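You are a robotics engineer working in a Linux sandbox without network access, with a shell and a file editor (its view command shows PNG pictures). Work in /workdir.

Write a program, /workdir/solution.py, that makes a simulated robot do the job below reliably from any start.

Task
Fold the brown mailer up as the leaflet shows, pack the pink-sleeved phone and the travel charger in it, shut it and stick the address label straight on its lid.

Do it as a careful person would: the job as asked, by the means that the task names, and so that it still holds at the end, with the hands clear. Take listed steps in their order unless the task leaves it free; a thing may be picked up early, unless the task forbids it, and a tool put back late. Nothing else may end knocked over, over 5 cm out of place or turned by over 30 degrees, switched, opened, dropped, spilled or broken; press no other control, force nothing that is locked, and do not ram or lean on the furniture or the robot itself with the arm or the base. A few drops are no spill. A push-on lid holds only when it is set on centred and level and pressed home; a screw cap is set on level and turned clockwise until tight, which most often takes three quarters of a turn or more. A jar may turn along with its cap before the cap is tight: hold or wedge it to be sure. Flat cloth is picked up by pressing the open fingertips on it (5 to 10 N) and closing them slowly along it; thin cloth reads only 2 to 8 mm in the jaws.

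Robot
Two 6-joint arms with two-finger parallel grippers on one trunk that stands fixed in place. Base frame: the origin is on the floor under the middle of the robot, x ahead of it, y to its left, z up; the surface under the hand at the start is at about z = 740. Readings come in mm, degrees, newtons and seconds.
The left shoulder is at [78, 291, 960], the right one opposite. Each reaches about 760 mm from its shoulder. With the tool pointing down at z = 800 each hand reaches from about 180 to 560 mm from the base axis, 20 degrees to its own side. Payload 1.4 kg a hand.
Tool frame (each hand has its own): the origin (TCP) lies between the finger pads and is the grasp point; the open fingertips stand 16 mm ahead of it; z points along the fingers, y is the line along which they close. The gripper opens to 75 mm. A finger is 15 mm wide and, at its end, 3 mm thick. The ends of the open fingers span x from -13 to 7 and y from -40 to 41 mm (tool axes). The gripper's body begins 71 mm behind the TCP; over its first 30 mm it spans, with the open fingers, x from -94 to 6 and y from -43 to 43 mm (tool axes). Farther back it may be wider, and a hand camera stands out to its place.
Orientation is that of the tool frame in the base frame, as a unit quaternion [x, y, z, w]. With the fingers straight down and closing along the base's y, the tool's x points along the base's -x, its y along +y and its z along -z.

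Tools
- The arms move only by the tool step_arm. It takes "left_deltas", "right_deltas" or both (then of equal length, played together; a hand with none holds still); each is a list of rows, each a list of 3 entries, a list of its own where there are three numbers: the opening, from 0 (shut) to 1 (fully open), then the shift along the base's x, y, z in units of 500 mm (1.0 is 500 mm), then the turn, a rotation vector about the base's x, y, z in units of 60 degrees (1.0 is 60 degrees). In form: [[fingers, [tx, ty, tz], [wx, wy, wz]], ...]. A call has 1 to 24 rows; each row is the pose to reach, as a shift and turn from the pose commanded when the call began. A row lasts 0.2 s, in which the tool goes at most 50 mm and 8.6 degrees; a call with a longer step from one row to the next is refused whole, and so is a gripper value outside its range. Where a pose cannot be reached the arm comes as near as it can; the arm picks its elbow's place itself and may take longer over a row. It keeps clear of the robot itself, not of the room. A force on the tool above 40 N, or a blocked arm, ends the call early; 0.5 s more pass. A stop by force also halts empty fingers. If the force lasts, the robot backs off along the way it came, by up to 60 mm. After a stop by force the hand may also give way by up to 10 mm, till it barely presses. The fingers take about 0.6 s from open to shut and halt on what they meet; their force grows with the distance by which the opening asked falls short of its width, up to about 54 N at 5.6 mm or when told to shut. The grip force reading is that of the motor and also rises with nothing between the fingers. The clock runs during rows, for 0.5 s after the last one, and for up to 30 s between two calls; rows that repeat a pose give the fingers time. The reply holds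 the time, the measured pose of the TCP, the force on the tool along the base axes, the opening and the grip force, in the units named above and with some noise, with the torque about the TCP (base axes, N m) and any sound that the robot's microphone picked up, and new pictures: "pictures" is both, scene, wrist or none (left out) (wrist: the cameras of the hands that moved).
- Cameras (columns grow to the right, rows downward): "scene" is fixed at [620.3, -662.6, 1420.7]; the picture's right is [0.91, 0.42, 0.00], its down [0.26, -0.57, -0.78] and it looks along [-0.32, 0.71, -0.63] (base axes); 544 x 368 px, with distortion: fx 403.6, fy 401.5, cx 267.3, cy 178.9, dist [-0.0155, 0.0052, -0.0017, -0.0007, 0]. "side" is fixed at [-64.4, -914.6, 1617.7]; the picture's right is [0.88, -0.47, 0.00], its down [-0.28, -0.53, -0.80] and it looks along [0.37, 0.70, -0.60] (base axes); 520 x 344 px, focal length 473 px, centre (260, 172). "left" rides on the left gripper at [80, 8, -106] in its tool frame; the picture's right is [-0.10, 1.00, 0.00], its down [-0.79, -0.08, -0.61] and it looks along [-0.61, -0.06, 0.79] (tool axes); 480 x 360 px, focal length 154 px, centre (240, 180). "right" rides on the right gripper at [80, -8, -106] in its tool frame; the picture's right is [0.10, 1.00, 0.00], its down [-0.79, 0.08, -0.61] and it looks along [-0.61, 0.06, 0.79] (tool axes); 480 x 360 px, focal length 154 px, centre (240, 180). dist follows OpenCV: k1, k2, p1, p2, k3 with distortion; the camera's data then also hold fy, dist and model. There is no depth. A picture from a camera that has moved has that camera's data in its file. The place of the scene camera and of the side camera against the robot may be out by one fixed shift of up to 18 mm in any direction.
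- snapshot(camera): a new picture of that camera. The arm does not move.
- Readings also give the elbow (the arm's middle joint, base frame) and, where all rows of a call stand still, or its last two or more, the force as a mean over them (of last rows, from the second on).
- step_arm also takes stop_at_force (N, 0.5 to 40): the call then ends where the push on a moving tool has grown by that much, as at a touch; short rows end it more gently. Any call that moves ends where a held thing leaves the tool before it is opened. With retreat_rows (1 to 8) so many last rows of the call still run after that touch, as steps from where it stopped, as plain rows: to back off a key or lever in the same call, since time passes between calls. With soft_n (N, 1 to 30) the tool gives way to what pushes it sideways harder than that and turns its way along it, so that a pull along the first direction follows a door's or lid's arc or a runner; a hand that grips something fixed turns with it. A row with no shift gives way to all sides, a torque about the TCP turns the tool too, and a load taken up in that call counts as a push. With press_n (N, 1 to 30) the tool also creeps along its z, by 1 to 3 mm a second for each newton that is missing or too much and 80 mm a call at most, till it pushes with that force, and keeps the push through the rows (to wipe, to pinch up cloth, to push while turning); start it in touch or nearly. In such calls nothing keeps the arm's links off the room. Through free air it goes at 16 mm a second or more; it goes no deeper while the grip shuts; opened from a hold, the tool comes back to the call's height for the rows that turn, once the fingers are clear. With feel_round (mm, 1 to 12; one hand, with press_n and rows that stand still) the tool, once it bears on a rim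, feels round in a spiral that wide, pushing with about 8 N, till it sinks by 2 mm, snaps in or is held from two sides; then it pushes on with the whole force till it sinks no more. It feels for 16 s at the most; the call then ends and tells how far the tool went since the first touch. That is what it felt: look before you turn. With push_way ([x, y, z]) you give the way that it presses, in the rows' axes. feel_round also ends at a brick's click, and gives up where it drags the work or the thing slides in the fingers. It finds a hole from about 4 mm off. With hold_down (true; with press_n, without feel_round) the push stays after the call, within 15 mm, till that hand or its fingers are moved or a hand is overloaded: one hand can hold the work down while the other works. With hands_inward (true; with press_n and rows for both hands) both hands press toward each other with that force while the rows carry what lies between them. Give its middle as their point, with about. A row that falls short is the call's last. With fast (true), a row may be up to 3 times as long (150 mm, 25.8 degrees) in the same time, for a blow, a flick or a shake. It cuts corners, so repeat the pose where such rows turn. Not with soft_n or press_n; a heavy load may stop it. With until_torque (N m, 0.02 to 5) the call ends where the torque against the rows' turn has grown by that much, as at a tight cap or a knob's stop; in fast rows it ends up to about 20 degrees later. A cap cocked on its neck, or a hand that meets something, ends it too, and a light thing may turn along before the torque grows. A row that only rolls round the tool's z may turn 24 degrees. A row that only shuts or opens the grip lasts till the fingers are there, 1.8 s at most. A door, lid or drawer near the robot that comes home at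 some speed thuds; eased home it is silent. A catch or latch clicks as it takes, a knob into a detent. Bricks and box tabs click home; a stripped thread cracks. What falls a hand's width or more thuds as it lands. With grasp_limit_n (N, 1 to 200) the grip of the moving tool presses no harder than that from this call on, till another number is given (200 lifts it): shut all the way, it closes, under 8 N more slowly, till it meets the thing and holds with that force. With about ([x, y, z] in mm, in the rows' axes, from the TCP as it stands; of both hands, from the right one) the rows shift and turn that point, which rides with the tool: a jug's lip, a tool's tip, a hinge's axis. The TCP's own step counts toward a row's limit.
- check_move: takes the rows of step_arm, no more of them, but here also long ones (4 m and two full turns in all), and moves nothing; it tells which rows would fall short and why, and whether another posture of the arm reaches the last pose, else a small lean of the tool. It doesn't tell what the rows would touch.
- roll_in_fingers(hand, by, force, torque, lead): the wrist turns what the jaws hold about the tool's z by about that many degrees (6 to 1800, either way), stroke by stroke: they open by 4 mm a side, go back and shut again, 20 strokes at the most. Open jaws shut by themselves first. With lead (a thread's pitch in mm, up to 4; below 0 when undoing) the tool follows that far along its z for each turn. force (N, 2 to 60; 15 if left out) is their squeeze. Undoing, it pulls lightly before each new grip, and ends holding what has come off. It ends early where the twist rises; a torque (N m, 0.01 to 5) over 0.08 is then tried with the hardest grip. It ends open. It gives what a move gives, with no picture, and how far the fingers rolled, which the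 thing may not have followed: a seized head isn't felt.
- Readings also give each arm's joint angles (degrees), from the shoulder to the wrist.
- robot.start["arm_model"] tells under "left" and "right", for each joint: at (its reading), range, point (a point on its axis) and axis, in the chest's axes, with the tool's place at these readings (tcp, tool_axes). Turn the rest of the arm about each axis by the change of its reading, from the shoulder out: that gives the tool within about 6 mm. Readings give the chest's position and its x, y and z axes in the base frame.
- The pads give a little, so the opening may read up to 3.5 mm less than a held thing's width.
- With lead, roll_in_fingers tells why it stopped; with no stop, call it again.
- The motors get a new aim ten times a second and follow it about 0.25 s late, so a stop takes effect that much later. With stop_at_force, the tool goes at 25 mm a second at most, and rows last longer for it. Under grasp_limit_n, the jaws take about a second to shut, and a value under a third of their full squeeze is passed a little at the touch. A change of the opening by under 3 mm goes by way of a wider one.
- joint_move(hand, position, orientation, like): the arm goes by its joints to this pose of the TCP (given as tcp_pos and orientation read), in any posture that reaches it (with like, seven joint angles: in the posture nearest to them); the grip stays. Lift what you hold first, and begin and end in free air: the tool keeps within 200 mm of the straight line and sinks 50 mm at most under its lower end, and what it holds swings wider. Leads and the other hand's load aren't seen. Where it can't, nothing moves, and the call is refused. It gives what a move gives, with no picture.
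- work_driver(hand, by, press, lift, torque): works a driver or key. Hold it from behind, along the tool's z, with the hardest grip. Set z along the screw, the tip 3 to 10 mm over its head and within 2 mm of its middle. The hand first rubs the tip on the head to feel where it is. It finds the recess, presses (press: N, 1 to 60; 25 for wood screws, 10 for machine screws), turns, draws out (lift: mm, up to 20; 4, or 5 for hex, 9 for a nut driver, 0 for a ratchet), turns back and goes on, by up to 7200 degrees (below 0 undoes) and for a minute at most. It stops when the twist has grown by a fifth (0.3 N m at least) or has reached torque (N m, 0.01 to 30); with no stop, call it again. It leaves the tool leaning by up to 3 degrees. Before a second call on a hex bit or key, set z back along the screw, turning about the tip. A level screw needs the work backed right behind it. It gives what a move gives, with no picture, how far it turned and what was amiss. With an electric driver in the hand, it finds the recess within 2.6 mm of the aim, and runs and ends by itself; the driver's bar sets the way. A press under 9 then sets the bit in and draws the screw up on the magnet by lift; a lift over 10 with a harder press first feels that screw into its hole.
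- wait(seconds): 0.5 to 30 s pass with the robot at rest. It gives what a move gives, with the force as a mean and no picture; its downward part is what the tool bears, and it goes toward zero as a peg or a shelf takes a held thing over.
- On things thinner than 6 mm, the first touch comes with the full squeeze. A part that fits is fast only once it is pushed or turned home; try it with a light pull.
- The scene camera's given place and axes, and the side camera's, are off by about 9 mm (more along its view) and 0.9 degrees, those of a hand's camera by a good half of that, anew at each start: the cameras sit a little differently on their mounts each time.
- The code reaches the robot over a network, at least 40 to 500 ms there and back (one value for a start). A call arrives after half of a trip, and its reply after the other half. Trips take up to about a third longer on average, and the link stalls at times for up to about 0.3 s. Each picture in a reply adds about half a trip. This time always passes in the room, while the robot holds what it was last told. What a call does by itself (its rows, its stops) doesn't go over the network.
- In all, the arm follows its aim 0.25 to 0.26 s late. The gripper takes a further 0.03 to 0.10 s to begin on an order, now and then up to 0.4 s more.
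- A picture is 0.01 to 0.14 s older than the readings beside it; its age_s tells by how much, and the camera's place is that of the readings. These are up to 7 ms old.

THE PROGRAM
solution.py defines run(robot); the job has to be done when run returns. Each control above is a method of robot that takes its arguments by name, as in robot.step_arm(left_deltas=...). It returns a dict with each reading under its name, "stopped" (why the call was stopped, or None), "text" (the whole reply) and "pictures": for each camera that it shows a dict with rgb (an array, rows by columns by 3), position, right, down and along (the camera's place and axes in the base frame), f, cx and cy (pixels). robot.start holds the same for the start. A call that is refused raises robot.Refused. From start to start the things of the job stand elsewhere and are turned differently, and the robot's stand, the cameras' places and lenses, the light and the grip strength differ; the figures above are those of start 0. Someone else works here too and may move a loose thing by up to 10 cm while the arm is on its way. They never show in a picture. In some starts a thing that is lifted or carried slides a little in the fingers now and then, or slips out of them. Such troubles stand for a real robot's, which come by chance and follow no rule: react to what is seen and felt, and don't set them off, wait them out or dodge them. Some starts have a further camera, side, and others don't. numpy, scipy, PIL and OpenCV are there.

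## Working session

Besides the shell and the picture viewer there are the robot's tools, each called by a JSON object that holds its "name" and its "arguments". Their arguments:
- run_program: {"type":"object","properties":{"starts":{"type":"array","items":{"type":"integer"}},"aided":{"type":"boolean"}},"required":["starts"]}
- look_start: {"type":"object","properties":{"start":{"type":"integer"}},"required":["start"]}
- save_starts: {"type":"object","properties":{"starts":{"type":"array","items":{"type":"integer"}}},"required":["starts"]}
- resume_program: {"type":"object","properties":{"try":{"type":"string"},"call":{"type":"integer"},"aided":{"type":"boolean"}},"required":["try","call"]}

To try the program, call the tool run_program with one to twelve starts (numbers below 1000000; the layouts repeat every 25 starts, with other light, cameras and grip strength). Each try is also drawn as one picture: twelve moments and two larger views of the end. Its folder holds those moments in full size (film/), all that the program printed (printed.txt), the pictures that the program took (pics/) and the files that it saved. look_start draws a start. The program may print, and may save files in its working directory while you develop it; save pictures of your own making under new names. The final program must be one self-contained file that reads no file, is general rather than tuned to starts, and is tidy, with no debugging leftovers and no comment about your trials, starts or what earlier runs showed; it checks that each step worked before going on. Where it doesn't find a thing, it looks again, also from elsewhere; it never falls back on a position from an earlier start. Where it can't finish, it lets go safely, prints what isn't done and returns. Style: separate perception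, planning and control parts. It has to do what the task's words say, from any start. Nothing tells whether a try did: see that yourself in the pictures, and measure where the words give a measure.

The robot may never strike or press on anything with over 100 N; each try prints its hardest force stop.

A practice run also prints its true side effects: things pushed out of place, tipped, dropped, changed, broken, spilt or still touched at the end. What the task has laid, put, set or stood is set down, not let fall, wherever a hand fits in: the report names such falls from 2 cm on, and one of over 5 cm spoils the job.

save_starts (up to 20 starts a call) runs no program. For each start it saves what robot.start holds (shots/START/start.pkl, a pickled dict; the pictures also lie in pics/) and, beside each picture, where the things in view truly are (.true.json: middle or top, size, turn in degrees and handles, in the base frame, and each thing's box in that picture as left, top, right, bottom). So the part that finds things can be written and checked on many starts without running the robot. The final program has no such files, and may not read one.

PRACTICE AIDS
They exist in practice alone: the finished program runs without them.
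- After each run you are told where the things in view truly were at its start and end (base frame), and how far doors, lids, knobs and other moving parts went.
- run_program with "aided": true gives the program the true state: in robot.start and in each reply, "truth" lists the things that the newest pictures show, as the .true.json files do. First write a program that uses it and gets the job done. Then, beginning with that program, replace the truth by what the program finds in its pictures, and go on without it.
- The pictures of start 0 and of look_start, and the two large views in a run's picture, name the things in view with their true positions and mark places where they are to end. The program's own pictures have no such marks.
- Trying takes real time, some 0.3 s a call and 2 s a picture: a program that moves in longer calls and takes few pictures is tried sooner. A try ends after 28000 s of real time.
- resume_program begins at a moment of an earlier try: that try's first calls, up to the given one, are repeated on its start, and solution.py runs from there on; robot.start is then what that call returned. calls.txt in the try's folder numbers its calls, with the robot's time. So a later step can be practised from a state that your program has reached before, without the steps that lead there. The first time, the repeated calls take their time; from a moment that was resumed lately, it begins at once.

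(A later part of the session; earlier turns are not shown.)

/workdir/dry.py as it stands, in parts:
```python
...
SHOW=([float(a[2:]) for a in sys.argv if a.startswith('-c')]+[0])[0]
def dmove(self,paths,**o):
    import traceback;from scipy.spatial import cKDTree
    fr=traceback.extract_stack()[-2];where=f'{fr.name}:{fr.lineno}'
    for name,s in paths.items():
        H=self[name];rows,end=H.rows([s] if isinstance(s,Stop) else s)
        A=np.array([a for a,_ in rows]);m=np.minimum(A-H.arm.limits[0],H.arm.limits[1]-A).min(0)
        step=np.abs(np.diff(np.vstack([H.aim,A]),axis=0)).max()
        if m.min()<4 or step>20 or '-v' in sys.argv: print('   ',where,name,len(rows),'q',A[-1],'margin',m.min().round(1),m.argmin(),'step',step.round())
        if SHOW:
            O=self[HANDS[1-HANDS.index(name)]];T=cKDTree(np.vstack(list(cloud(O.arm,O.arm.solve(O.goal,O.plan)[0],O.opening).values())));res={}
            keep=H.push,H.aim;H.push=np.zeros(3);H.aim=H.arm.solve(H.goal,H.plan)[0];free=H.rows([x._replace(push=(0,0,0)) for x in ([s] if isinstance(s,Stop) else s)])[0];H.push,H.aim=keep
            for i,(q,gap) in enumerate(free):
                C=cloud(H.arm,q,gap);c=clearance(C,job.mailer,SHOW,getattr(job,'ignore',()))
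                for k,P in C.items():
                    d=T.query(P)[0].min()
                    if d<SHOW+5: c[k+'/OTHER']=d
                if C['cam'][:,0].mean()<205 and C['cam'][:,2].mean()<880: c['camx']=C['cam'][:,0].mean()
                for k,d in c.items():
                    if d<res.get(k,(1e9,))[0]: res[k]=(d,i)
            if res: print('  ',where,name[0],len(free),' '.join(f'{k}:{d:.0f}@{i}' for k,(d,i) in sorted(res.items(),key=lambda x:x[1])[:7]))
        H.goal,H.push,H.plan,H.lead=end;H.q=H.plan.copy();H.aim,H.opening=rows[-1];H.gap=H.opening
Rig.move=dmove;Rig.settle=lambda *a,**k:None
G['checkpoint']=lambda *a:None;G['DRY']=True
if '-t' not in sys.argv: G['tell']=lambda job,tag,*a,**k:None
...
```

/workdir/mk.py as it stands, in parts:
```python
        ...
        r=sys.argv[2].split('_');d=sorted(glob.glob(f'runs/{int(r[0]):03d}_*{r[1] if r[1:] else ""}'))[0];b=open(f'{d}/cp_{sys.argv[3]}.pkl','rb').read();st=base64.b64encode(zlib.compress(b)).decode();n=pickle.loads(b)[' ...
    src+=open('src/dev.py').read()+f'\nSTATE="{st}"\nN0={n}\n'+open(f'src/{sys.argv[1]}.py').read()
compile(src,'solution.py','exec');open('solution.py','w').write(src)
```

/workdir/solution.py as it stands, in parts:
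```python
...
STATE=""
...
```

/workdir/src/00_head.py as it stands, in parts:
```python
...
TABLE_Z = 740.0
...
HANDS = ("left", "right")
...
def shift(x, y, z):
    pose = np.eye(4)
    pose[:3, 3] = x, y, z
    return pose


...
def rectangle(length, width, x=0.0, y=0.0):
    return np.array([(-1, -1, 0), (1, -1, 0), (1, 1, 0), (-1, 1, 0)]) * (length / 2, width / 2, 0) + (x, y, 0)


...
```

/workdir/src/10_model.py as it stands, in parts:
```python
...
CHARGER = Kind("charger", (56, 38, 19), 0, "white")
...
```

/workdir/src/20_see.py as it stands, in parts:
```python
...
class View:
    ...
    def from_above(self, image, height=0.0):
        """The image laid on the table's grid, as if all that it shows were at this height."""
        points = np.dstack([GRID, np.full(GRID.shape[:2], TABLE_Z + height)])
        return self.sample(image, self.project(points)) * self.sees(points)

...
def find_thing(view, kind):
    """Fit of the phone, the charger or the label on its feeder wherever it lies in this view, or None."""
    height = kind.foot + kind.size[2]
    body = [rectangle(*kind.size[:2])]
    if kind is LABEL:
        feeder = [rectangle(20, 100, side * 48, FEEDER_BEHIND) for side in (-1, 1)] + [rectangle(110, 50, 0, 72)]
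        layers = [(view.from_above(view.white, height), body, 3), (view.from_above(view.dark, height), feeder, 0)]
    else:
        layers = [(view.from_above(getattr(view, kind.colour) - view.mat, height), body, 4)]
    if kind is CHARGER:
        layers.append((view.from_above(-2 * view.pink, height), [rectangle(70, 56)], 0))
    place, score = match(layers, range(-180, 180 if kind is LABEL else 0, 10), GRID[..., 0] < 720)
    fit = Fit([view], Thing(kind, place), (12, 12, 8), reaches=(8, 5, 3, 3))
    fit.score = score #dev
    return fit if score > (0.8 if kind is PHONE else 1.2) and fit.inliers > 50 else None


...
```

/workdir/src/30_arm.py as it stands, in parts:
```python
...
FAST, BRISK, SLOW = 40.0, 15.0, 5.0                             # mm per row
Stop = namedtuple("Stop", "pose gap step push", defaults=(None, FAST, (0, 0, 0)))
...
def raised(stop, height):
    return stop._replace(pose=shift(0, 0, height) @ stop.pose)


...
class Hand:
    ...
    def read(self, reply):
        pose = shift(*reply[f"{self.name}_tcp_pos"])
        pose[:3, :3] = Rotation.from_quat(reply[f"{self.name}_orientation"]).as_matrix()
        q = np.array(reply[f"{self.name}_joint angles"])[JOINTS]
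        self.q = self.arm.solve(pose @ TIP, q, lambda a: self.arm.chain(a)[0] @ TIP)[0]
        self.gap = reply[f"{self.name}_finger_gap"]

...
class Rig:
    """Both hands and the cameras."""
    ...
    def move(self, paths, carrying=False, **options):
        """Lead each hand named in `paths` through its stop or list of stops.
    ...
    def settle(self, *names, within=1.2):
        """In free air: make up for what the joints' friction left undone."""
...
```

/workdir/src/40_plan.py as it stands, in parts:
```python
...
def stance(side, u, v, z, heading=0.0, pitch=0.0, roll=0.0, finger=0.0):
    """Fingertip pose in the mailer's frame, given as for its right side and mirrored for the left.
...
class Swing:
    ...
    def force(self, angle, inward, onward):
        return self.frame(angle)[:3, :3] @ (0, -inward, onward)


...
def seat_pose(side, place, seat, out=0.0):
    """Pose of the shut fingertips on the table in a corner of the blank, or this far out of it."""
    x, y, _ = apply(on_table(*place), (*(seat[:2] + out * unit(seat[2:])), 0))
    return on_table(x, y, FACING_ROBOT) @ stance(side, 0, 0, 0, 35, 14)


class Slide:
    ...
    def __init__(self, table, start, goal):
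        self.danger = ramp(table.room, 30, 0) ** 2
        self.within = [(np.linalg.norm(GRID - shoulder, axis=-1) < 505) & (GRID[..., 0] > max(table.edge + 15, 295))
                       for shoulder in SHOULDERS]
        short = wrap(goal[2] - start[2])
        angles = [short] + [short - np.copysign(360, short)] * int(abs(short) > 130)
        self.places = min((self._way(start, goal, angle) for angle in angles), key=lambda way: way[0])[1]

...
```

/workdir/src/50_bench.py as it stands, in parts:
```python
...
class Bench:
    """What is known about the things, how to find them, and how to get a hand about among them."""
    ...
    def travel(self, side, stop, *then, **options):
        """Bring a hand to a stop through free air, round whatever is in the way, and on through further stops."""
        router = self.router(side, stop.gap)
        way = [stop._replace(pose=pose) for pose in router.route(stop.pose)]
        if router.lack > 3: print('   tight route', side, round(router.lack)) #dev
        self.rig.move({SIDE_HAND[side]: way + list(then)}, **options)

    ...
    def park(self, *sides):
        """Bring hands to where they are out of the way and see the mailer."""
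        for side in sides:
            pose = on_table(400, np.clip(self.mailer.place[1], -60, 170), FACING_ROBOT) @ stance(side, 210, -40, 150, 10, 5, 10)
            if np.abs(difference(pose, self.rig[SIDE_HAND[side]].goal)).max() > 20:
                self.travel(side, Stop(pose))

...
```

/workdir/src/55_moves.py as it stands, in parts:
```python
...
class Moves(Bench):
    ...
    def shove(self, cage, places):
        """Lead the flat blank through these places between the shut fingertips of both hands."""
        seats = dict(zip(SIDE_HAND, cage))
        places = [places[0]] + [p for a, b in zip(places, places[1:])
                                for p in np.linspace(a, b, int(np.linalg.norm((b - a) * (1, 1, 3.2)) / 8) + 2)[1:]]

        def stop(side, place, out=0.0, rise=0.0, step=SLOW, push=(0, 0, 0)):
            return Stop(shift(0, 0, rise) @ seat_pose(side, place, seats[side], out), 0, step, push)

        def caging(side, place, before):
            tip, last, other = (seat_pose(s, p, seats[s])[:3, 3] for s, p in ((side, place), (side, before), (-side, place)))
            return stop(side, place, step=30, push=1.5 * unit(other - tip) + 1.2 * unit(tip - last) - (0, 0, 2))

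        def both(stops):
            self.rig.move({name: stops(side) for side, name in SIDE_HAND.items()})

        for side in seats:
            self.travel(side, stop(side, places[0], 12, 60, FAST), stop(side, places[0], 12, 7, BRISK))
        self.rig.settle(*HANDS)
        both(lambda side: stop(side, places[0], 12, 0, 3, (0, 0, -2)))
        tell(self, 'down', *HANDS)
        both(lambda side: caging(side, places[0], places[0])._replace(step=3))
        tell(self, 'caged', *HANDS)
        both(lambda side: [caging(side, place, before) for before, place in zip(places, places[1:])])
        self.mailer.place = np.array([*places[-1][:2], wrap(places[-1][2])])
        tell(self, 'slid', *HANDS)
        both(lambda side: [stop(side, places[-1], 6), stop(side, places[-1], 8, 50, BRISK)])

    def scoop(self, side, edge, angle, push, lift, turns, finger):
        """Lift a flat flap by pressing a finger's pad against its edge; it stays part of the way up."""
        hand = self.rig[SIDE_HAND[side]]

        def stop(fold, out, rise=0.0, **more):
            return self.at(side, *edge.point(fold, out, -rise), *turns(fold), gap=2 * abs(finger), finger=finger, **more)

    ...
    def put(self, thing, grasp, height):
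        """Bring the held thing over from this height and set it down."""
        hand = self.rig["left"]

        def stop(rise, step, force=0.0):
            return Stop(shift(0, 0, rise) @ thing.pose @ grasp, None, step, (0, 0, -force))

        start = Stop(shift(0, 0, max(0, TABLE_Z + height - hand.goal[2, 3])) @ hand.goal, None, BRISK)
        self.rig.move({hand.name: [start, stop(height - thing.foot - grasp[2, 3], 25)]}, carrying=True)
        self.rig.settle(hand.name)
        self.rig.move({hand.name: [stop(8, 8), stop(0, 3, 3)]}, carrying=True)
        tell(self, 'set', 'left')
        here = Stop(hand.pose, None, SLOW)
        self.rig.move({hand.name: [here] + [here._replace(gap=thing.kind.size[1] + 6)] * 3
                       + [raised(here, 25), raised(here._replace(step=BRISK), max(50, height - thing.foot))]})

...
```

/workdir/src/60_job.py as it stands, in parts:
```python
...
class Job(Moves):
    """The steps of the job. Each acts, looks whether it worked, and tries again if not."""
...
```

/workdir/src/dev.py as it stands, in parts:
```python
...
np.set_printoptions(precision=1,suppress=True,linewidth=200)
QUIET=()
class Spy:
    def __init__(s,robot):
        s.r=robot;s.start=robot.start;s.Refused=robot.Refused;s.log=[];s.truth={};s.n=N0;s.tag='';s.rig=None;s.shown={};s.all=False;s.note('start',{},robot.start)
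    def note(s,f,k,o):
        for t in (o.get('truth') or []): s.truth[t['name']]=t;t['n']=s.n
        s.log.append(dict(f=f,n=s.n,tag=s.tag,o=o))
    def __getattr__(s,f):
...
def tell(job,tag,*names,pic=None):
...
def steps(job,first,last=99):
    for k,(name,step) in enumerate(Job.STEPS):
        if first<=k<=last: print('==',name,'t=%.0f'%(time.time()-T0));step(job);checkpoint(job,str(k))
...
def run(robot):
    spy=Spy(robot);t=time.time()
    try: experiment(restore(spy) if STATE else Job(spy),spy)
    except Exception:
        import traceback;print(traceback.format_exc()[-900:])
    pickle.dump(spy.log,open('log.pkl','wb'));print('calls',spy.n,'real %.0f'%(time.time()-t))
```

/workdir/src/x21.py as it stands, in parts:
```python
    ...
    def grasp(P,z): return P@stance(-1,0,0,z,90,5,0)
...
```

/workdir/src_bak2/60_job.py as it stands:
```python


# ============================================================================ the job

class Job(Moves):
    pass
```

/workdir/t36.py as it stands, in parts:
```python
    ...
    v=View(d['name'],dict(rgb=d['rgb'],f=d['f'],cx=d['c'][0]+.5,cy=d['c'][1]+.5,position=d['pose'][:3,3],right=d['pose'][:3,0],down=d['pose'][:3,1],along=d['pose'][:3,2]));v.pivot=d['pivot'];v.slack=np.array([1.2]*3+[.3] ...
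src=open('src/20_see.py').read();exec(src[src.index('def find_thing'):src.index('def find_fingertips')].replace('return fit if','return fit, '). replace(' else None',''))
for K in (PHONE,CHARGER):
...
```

```bash
cd /workdir && python3 - <<'E'
s=open('src/40_plan.py').read()
s=s.replace("stance(side, 0, 0, 0, 35, 14)","stance(side, 0, 0, 0, -48, 8)").replace("axis=-1) < 505)","axis=-1) < 494)")
open('src/40_plan.py','w').write(s)
s=open('src/20_see.py').read()
s=s.replace('''    if kind is CHARGER:
        layers.append((view.from_above(-2 * view.pink, height), [rectangle(70, 56)], 0))
''','')
open('src/20_see.py','w').write(s)
s=open('src/55_moves.py').read()
s=s.replace('''        tell(self, 'slid', *HANDS)
''','''        tell(self, 'slid', *HANDS)
        for _ in range(2):
            lagging = [hand for hand in self.rig.hands.values() if np.linalg.norm(hand.place - hand.goal[:3, 3]) > 7]
            if lagging:
                self.rig.move({hand.name: Stop(hand.goal, 0, SLOW, (*np.clip(hand.force[:2], -4, 4), -1.5)) for hand in lagging})
                tell(self, 'more', *HANDS)
''')
s=s.replace('''        start = Stop(shift(0, 0, max(0, TABLE_Z + height - hand.goal[2, 3])) @ hand.goal, None, BRISK)
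        self.rig.move({hand.name: [start, stop(height - thing.foot - grasp[2, 3], 25)]}, carrying=True)
        self.rig.settle(hand.name)
        self.rig.move({hand.name: [stop(8, 8), stop(0, 3, 3)]}, carrying=True)
''','''        self.rig.move({hand.name: raised(Stop(hand.goal, None, BRISK), max(0, TABLE_Z + height - hand.goal[2, 3]))}, carrying=True)
        self.travel(-1, stop(height - thing.foot - grasp[2, 3], 25), carrying=True)
        self.rig.settle(hand.name)
        self.rig.move({hand.name: stop(10, 8)}, carrying=True)
        tell(self, 'low', 'left')
        self.rig.move({hand.name: stop(0, 3, 2)}, carrying=True)
''')
open('src/55_moves.py','w').write(s)
s=open('src/dev.py').read()
s=s.replace("QUIET=()\n","""QUIET=()
import builtins,sys as _sys
def print(*a,**k):
    if 'DRY' in globals(): return builtins.print(*a)
    with open('log.txt','a') as f: builtins.print(*a,file=f)
    if str(a[0]).startswith(('trying','Traceback','calls','not done','done')): builtins.print(' '.join(map(str,a))[-330:])
""").replace("print(traceback.format_exc()[-900:])","e=_sys.exc_info();print('Traceback',*[f'{f.name}:{f.lineno}' for f in traceback.extract_tb(e[2])],repr(e[1]))")
open('src/dev.py','w').write(s)
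s=open('dry.py').read()
s=s.replace("G['checkpoint']=","Bench.inspect=lambda s,*a:s.park(-1,1);Job.look_again=lambda *a:True;Bench.search=lambda s,k,*a:s.things[k];Rig.anchor=lambda *a:None;Rig.look=lambda *a:None\nG['checkpoint']=").replace("H.gap=H.opening\n","H.gap=H.opening\n        if fr.name=='pick' and H.gap==0: H.gap=fr_width()\n").replace("def dmove(","def fr_width(): return sys._getframe(2).f_locals['thing'].kind.size[1]\ndef dmove(")
open('dry.py','w').write(s)
E
python3 t33.py | grep -c STUCK;  cat > src/x31.py <<'E'
def experiment(job,r):
    steps(job,0 if not STATE else 1)
E
python3 mk.py x31 71_7 0 && time python3 dry.py 2>&1 | tail -40
```

```text
0
resume 071_start7 51
== fold up the front wall t=0
   slide (array([  -0., -109.,   -0.,   -1.]), array([152.,  63.,   1.,   1.])) 8 12 [[ 396.5  143.6 -116.4]]
   slide (array([-152.,  -63.,   -1.,   -1.]), array([152.,  63.,   1.,   1.])) 5 5 [[400.  111.9 -80. ]]
== fold up the back wall t=15
== fold in the ears t=21
== fold the side walls t=32
== pack the phone and the charger t=42
== fold the lid's wings t=66
== shut the lid t=73
== stick on the label t=79
   label turns (25, -90, 0) 15.551697860984717
dry ok
real	1m23.906s
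user	1m23.118s
sys	0m0.121s
```

```bash
cd /workdir && wc -l src/*.py && cat mk.py
```

```text
    98 src/00_head.py
   127 src/10_model.py
   394 src/20_see.py
   305 src/30_arm.py
   196 src/40_plan.py
   104 src/45_route.py
   171 src/50_bench.py
   516 src/55_moves.py
   184 src/60_job.py
    68 src/ctl0.py
    90 src/dev.py
    13 src/e1.py
    17 src/e2.py
    16 src/e3.py
    17 src/e4.py
    25 src/e5.py
    21 src/e6.py
    16 src/x1.py
    21 src/x10.py
    15 src/x11.py
    24 src/x12.py
    15 src/x13.py
    16 src/x14.py
     8 src/x15.py
     5 src/x16.py
     3 src/x17.py
    11 src/x18.py
     6 src/x19.py
    15 src/x2.py
    10 src/x20.py
    26 src/x21.py
     6 src/x22.py
     4 src/x23.py
    14 src/x24.py
    20 src/x25.py
     2 src/x26.py
    12 src/x3.py
     2 src/x30.py
     2 src/x31.py
    17 src/x4.py
    19 src/x5.py
     9 src/x6.py
    20 src/x7.py
    21 src/x8.py
    19 src/x9.py
  2720 total
import sys,glob,pickle,zlib,base64
# mk.py EXP [RUN CP]: build solution.py from the modules, the dev harness and an experiment
src=''.join(open(f).read() for f in sorted(glob.glob('src/[0-9]*.py')))
if sys.argv[1]!='final':
    st,n='',0
    if len(sys.argv)>2:
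        r=sys.argv[2].split('_');d=sorted(glob.glob(f'runs/{int(r[0]):03d}_*{r[1] if r[1:] else ""}'))[0];b=open(f'{d}/cp_{sys.argv[3]}.pkl','rb').read();st=base64.b64encode(zlib.compress(b)).decode();n=pickle.loads(b)['n'];print('resume',d[5:],n)
    src+=open('src/dev.py').read()+f'\nSTATE="{st}"\nN0={n}\n'+open(f'src/{sys.argv[1]}.py').read()
compile(src,'solution.py','exec');open('solution.py','w').write(src)
```

```bash
cd /workdir && cat src/60_job.py src/dev.py src/x31.py
```

```text
# ============================================================================ the job

def angles(crease, *values):
    return [{crease: angle} for angle in values]


class Job(Moves):
    """The steps of the job. Each acts, looks whether it worked, and tries again if not."""

    def retry(self, act, tries=3):
        """Repeat an action, backing off after trouble, till it returns True."""
        for _ in range(tries):
            try:
                if act():
                    return
            except Trouble as trouble:
                print(f"trying again: {trouble}")
                self.back_off()
        raise Trouble(f"it did not work in {tries} tries")

    def achieve(self, station, act, choices, done, tries=3):
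        """Bring the mailer to a station and act on it till the pictures show that it is done."""
        for _ in range(tries):
            try:
                self.bring(station)
                act()
            except Trouble as trouble:
                print(f"trying again: {trouble}")
                self.back_off()
            self.inspect(*choices)
            if done(self.mailer.folds):
                return
        raise Trouble(f"it did not work in {tries} tries")

    def bring(self, station):
        """Slide the mailer to a station: in a cage while it is flat, later by its front wall."""
        goal = np.array(stations(self.table, self.feeder)[station], float)
        for attempt in range(9):
            place, flat = self.mailer.place, self.mailer.folds["front"] < 60
            leniency = 1 + 0.15 * attempt
            if np.linalg.norm(goal[:2] - place[:2]) < 10 * leniency and abs(wrap(goal[2] - place[2])) < 3.5 * leniency:
                return
            if flat:
                slide = Slide(self.table, place, goal)
                self.make_room(slide)
                cage, places = slide.first_stroke()
                print('   slide', cage, len(places), len(slide.places), places[-1:]) #dev
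                if len(places) < 2:
                    raise Trouble("the hands reach no two opposite corners of the blank")
                self.shove(cage, places)
            else:
                self.carry(-1 if goal[1] + place[1] > 150 else 1, goal)
            self.inspect()
        raise Trouble("the mailer does not follow the hands")

    def make_room(self, slide):
        """Put the phone and the charger aside if they lie where the blank is going to be."""
        places = stations(self.table, self.feeder)

        def needed(margin):
            return (slide.swept(margin) | footprint(Mailer(places["sides"]).outlines(), margin + 18)
                    | footprint(Mailer(places["back"]).outlines() + Mailer(places["ears"]).outlines(), margin + 4))

        for kind in (PHONE, CHARGER):
            if np.any(needed(10) & (paint([self.things[kind].outline()]) > 0)):
                self.put_aside(kind, needed(24))

    def put_aside(self, kind, taken):
        other = self.things[CHARGER if kind is PHONE else PHONE]
        places = parking_places(self.table, taken | footprint([other.outline()], 16), self.things[kind])
        self.transfer(kind, [Thing(kind, np.add(place, (0, 0, end))) for place in places[:4] for end in (0, 180)], LEANS, 50)

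    def transfer(self, kind, goals, leans, height):
        """Move the phone or the charger to the first of these places that the left hand can take it to."""
        def reach(thing, grasp):
            return self.leeway(-1, [shift(0, 0, z) @ thing.pose @ grasp for z in (0, 70)])

        for _ in range(5):
            thing = self.things[kind]
            options = ((grasp, goal) for grasp in grasps(kind, leans) if reach(thing, grasp) > 5
                       for goal in goals if reach(goal, grasp) > 5)
            grasp, goal = next(options, (None, None))
            if grasp is None:
                raise Trouble(f"the left hand does not reach the {kind.name}")
            try:
                self.travel(-1, Stop(shift(0, 0, 70) @ thing.pose @ grasp, OPEN))
                if self.look_again(kind):
                    self.pick(self.things[kind], grasp)
                    self.put(goal, grasp, height)
                    self.things[kind] = goal
                    return self.look_again(kind)
            except Trouble as trouble:
                print(f"trying again: {trouble}")
                self.recover(kind, grasp)
        raise Trouble(f"the {kind.name} could not be moved")

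    def look_again(self, kind):
        """Find a thing anew from where the left hand is; tells whether it lies about where it was thought to."""
        view, thing = self.rig.look("left"), self.things[kind]
        fit = Fit([view], thing, (8, 8, 6), reaches=(10, 6, 3, 3))
        print('   again', kind.name, fit.model.place - thing.place, fit.inliers, round(fit.share, 2), round(fit.found, 2)) #dev
        if fit.inliers > 40 and fit.share > 0.8:
            self.things[kind] = fit.model
            return True
        self.search(kind, [view])
        return False

    def recover(self, kind, grasp):
        """After trouble with the phone or the charger: put it back if it is still held, and look for it."""
        if abs(self.rig["left"].gap - kind.size[1]) < 4:
            with suppress(Trouble):
                self.put(self.things[kind], grasp, 110)
        self.back_off()
        self.search(kind)

    def fold_front(self):
        self.achieve("front", lambda: self.raise_front(1),
                     [angles("front", 0, 15, 26, 40, 55, 70, 85), angles(("front_ear", 1), -14, 0, 20, 35)],
                     lambda folds: folds["front"] > 68)

    def fold_back(self):
        self.achieve("back", lambda: self.raise_back(1),
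                     [angles("back", 0, 12, 24, 40, 52, 66, 76, 85), angles(("back_ear", 1), -7, 20, 35)],
                     lambda folds: folds["back"] > 74)

    def fold_ears(self):
        for wall, side in (("front", -1), ("front", 1), ("back", 1), ("back", -1)):
            ear = (wall + "_ear", side)
            self.achieve("ears", lambda: self.fold_ear(side, wall), [angles(ear, -12, 10, 30, 50, 70, 90)],
                         lambda folds: folds[ear] > 72)

    def fold_sides(self):
        for side in (-1, 1):
            def roll():
                self.roll_side(side)
                self.press_home(side)

            creases = [(name, side) for name in ("outer", "top", "inner")]
            states = [dict(zip(creases, folds)) for folds in ((0, 0, 0), (20, 0, 0), (45, 0, 0), (50, 45, 10), (52, 52, 65), (90, 90, 90))]
            self.achieve("sides", roll, [states], lambda folds: folds["outer", side] > 80)

    def pack(self):
        self.bring("packing")
        for kind, foot in ((PHONE, CARD), (CHARGER, CARD + PHONE.size[2])):
            place = (*apply(self.mailer.pose, (0, -1, 0))[:2], self.mailer.place[2])
            self.transfer(kind, [Thing(kind, np.add(place, (0, 0, end)), foot) for end in (0, 180)], LEANS[:1], 110)
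        self.inspect()

    def fold_wings(self):
        for side in (1, -1):
            self.achieve("lid", lambda: self.fold_wing(side), [angles(("wing", side), 0, 25, 50, 70, 92)],
                         lambda folds: folds["wing", side] > 75)

    def shut(self):
        def close():
            self.crank_tuck(1)
            self.shut_lid(-1)

        states = [{"back": back, "lid": lid, "tuck": tuck} for back, lid, tuck in
                  ((85, 0, 0), (85, 0, 38), (88, 22, 50), (89, 35, 55), (90, 51, 47), (90, 70, 90), (90, 90, 90))]
        self.achieve("lid", close, [states], lambda folds: folds["lid"] > 82)

    def stick_label(self):
        self.search(LABEL)
        label = self.things[LABEL]

        def reach(turns):
            return self.leeway(1, [on_table(*label.place) @ label_stance(v, z, 50, *turns) for v, z in ((-58, 115), (-41, 66), (0, 160))])

        turns = next((turns for turns in LABEL_TURNS if reach(turns) > 7), max(LABEL_TURNS, key=reach))
        print('   label turns', turns, reach(turns)) #dev
        if turns[1] < 0:
            self.swing_box(-62 - self.mailer.place[2])
            self.inspect()
        self.peel_label(label, turns)
        self.lay_label(turns[1:])
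        self.wipe_label(LABEL_U, 0)
        self.park(-1, 1)

    STEPS = [("find the things", Bench.survey), ("fold up the front wall", fold_front), ("fold up the back wall", fold_back),
             ("fold in the ears", fold_ears), ("fold the side walls", fold_sides), ("pack the phone and the charger", pack),
             ("fold the lid's wings", fold_wings), ("shut the lid", shut), ("stick on the label", stick_label)]


import pickle, base64, zlib, time
np.set_printoptions(precision=1,suppress=True,linewidth=200)
QUIET=()
import builtins,sys as _sys
def print(*a,**k):
    if 'DRY' in globals(): return builtins.print(*a)
    with open('log.txt','a') as f: builtins.print(*a,file=f)
    if str(a[0]).startswith(('trying','Traceback','calls','not done','done')): builtins.print(' '.join(map(str,a))[-330:])
class Spy:
    def __init__(s,robot):
        s.r=robot;s.start=robot.start;s.Refused=robot.Refused;s.log=[];s.truth={};s.n=N0;s.tag='';s.rig=None;s.shown={};s.all=False;s.note('start',{},robot.start)
    def note(s,f,k,o):
        for t in (o.get('truth') or []): s.truth[t['name']]=t;t['n']=s.n
        s.log.append(dict(f=f,n=s.n,tag=s.tag,o=o))
    def __getattr__(s,f):
        def call(**k):
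            s.n+=1;o=getattr(s.r,f)(**k);s.note(f,k,o)
            extra=[l for l in o['text'].split('\n') if l and not l.startswith(('stops so','t:','left_','right_','chest','left joints','right joints','truth','picture'))]
            if extra and f!='snapshot': print('  #%d'%s.n,f,' / '.join(extra)[:220])
            return o
        return call
    def box(s):
        b=s.truth['brown mailer'];return [*b['centre'][:2],b['yaw']]
    def angles(s):
        sh=lambda n:''.join(w[0] for w in n.split()[2:]) if n!='brown mailer lid' else 'lid'
        b=s.truth.get('brown mailer',{})
        w='%.0f,%.0f,%.0f %.0f t%s '%(*b['centre'],b['yaw'],b.get('tilt'));old=s.shown.get('box');s.shown['box']=w
        return (w if w!=old else '')+' '.join('%s=%.0f'%(sh(n),t['now']) for n,t in s.truth.items() if 'now' in t and t.get('n')==s.n and (s.all and abs(t['now'])>2 or abs(t['now']-s.shown.get(n,0))>1.5) and not s.shown.update({n:t['now']}))
def checkpoint(job,name):
    r=job.rig.robot;job.rig.robot=None;job.rig.heard=''
    def plain(x):
        if isinstance(x,Kind): return ('@K',x.name)
        if isinstance(x,dict): return {plain(k):plain(v) for k,v in x.items()}
        if isinstance(x,Table): return ('@','Table',dict(x.__dict__,room=np.minimum(x.room,255).astype(np.uint8)))
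        if type(x).__module__==Rig.__module__ and hasattr(x,'__dict__') and not isinstance(x,tuple): return ('@',type(x).__name__,plain(x.__dict__))
        return x
    pickle.dump(dict(n=r.n,job=plain(job),truth=r.truth),open(f'cp_{name}.pkl','wb'));job.rig.robot=r
    print('CP',name,r.n)
def restore(spy,state=None):
    def build(x):
        if isinstance(x,dict): return {build(k):build(v) for k,v in x.items()}
        if isinstance(x,tuple) and len(x)==2 and isinstance(x[0],str) and x[0]=='@K': return globals()[x[1].upper()]
        if isinstance(x,tuple) and len(x)==3 and isinstance(x[0],str) and x[0]=='@':
            o=object.__new__(globals()[x[1]]);o.__dict__.update(build(x[2]));return o
        return x
    d=pickle.loads(state or zlib.decompress(base64.b64decode(STATE)));job=build(d['job']);job.rig.robot=spy;spy.truth=d['truth']
    if getattr(job,'table',None): job.table.room=job.table.room.astype(np.float32)
    if not hasattr(job,'feeder'): t=spy.truth['label feeder'];job.feeder=on_table(*t['centre'][:2],t['yaw']);job.things={};job.table=None
    return job
def tell(job,tag,*names,pic=None):
    r=job.rig.robot;r.tag=tag
    if QUIET and tag not in QUIET: return
    r.all=bool(pic)
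    if pic: [r.snapshot(camera=c) for c in pic.split()]
    B=inv(job.mailer.pose);s=tag
    for h in names:
        H=job.rig[h];s+=f' {h[0]}{apply(B,H.place)} e{B[:3,:3]@(H.place-H.goal[:3,3])} F{B[:3,:3]@H.force} g{H.gap:.0f}'
    x=''
    for sd in ('left','right'):
        o,p,q=[r.truth.get(f'brown mailer {sd} {n}',{}).get('now',0) for n in ('outer wall','wall top','inner wall')]
        if o+p+q>230 and names and names[0]==sd and getattr(job,'tabs',0): x+=' TAB u%.2f z%.2f'%(98.2+58.1*cosd(o)+6.8*cosd(o+p)+59*cosd(o+p+q),1.5+58.1*sind(o)+6.8*sind(o+p)+59*sind(o+p+q))
    print(' '.join(s.replace('[ ','[').split()),'|',r.angles()+x)
    r.log[-1]['tips']={h:(job.rig[h].pose,job.rig[h].gap) for h in HANDS}
NAMES={'front':'front wall','back':'back wall','lid':'lid','tuck':'tuck flap'}
for sd,w in SIDE_HAND.items(): NAMES.update({('front_ear',sd):w+' front ear',('back_ear',sd):w+' back ear',('wing',sd):w+' lid wing',('outer',sd):w+' outer wall',('top',sd):w+' wall top',('inner',sd):w+' inner wall'})
def tell_fit(job,fit):
    r=job.rig.robot;m=fit.model;s='FIT#%d %s in%d sh%.2f fo%.2f '%(r.n,m.place,fit.inliers,fit.share,fit.found);r.log[-1]['fit']=(m.place,m.folds,job.mailer.place,job.mailer.folds)
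    if r.truth: s+='d%s '%(m.place-r.box())
    for k,a in m.folds.items():
        t=r.truth.get('brown mailer '+NAMES[k],{}).get('now',a)
        if abs(a-t)>4 or abs(a-job.mailer.folds[k])>7: s+='%s=%.0f(%.0f) '%(''.join(w[0] for w in NAMES[k].split()),a,t)
    print(' '.join(s.split()))
def steps(job,first,last=99):
    for k,(name,step) in enumerate(Job.STEPS):
        if first<=k<=last: print('==',name,'t=%.0f'%(time.time()-T0));step(job);checkpoint(job,str(k))
T0=time.time()
def cheat(job):
    job.mailer.place[:]=job.rig.robot.box()
def sync(job,*hands):
    if 'DRY' in globals(): return
    for h in hands or HANDS: job.rig.anchor(h)
    job.rig.robot.snapshot(camera='scene');cheat(job)
def run(robot):
    spy=Spy(robot);t=time.time()
    try: experiment(restore(spy) if STATE else Job(spy),spy)
    except Exception:
        import traceback;e=_sys.exc_info();print('Traceback',*[f'{f.name}:{f.lineno}' for f in traceback.extract_tb(e[2])],repr(e[1]))
    pickle.dump(spy.log,open('log.pkl','wb'));print('calls',spy.n,'real %.0f'%(time.time()-t))
def experiment(job,r):
    steps(job,0 if not STATE else 1)
```

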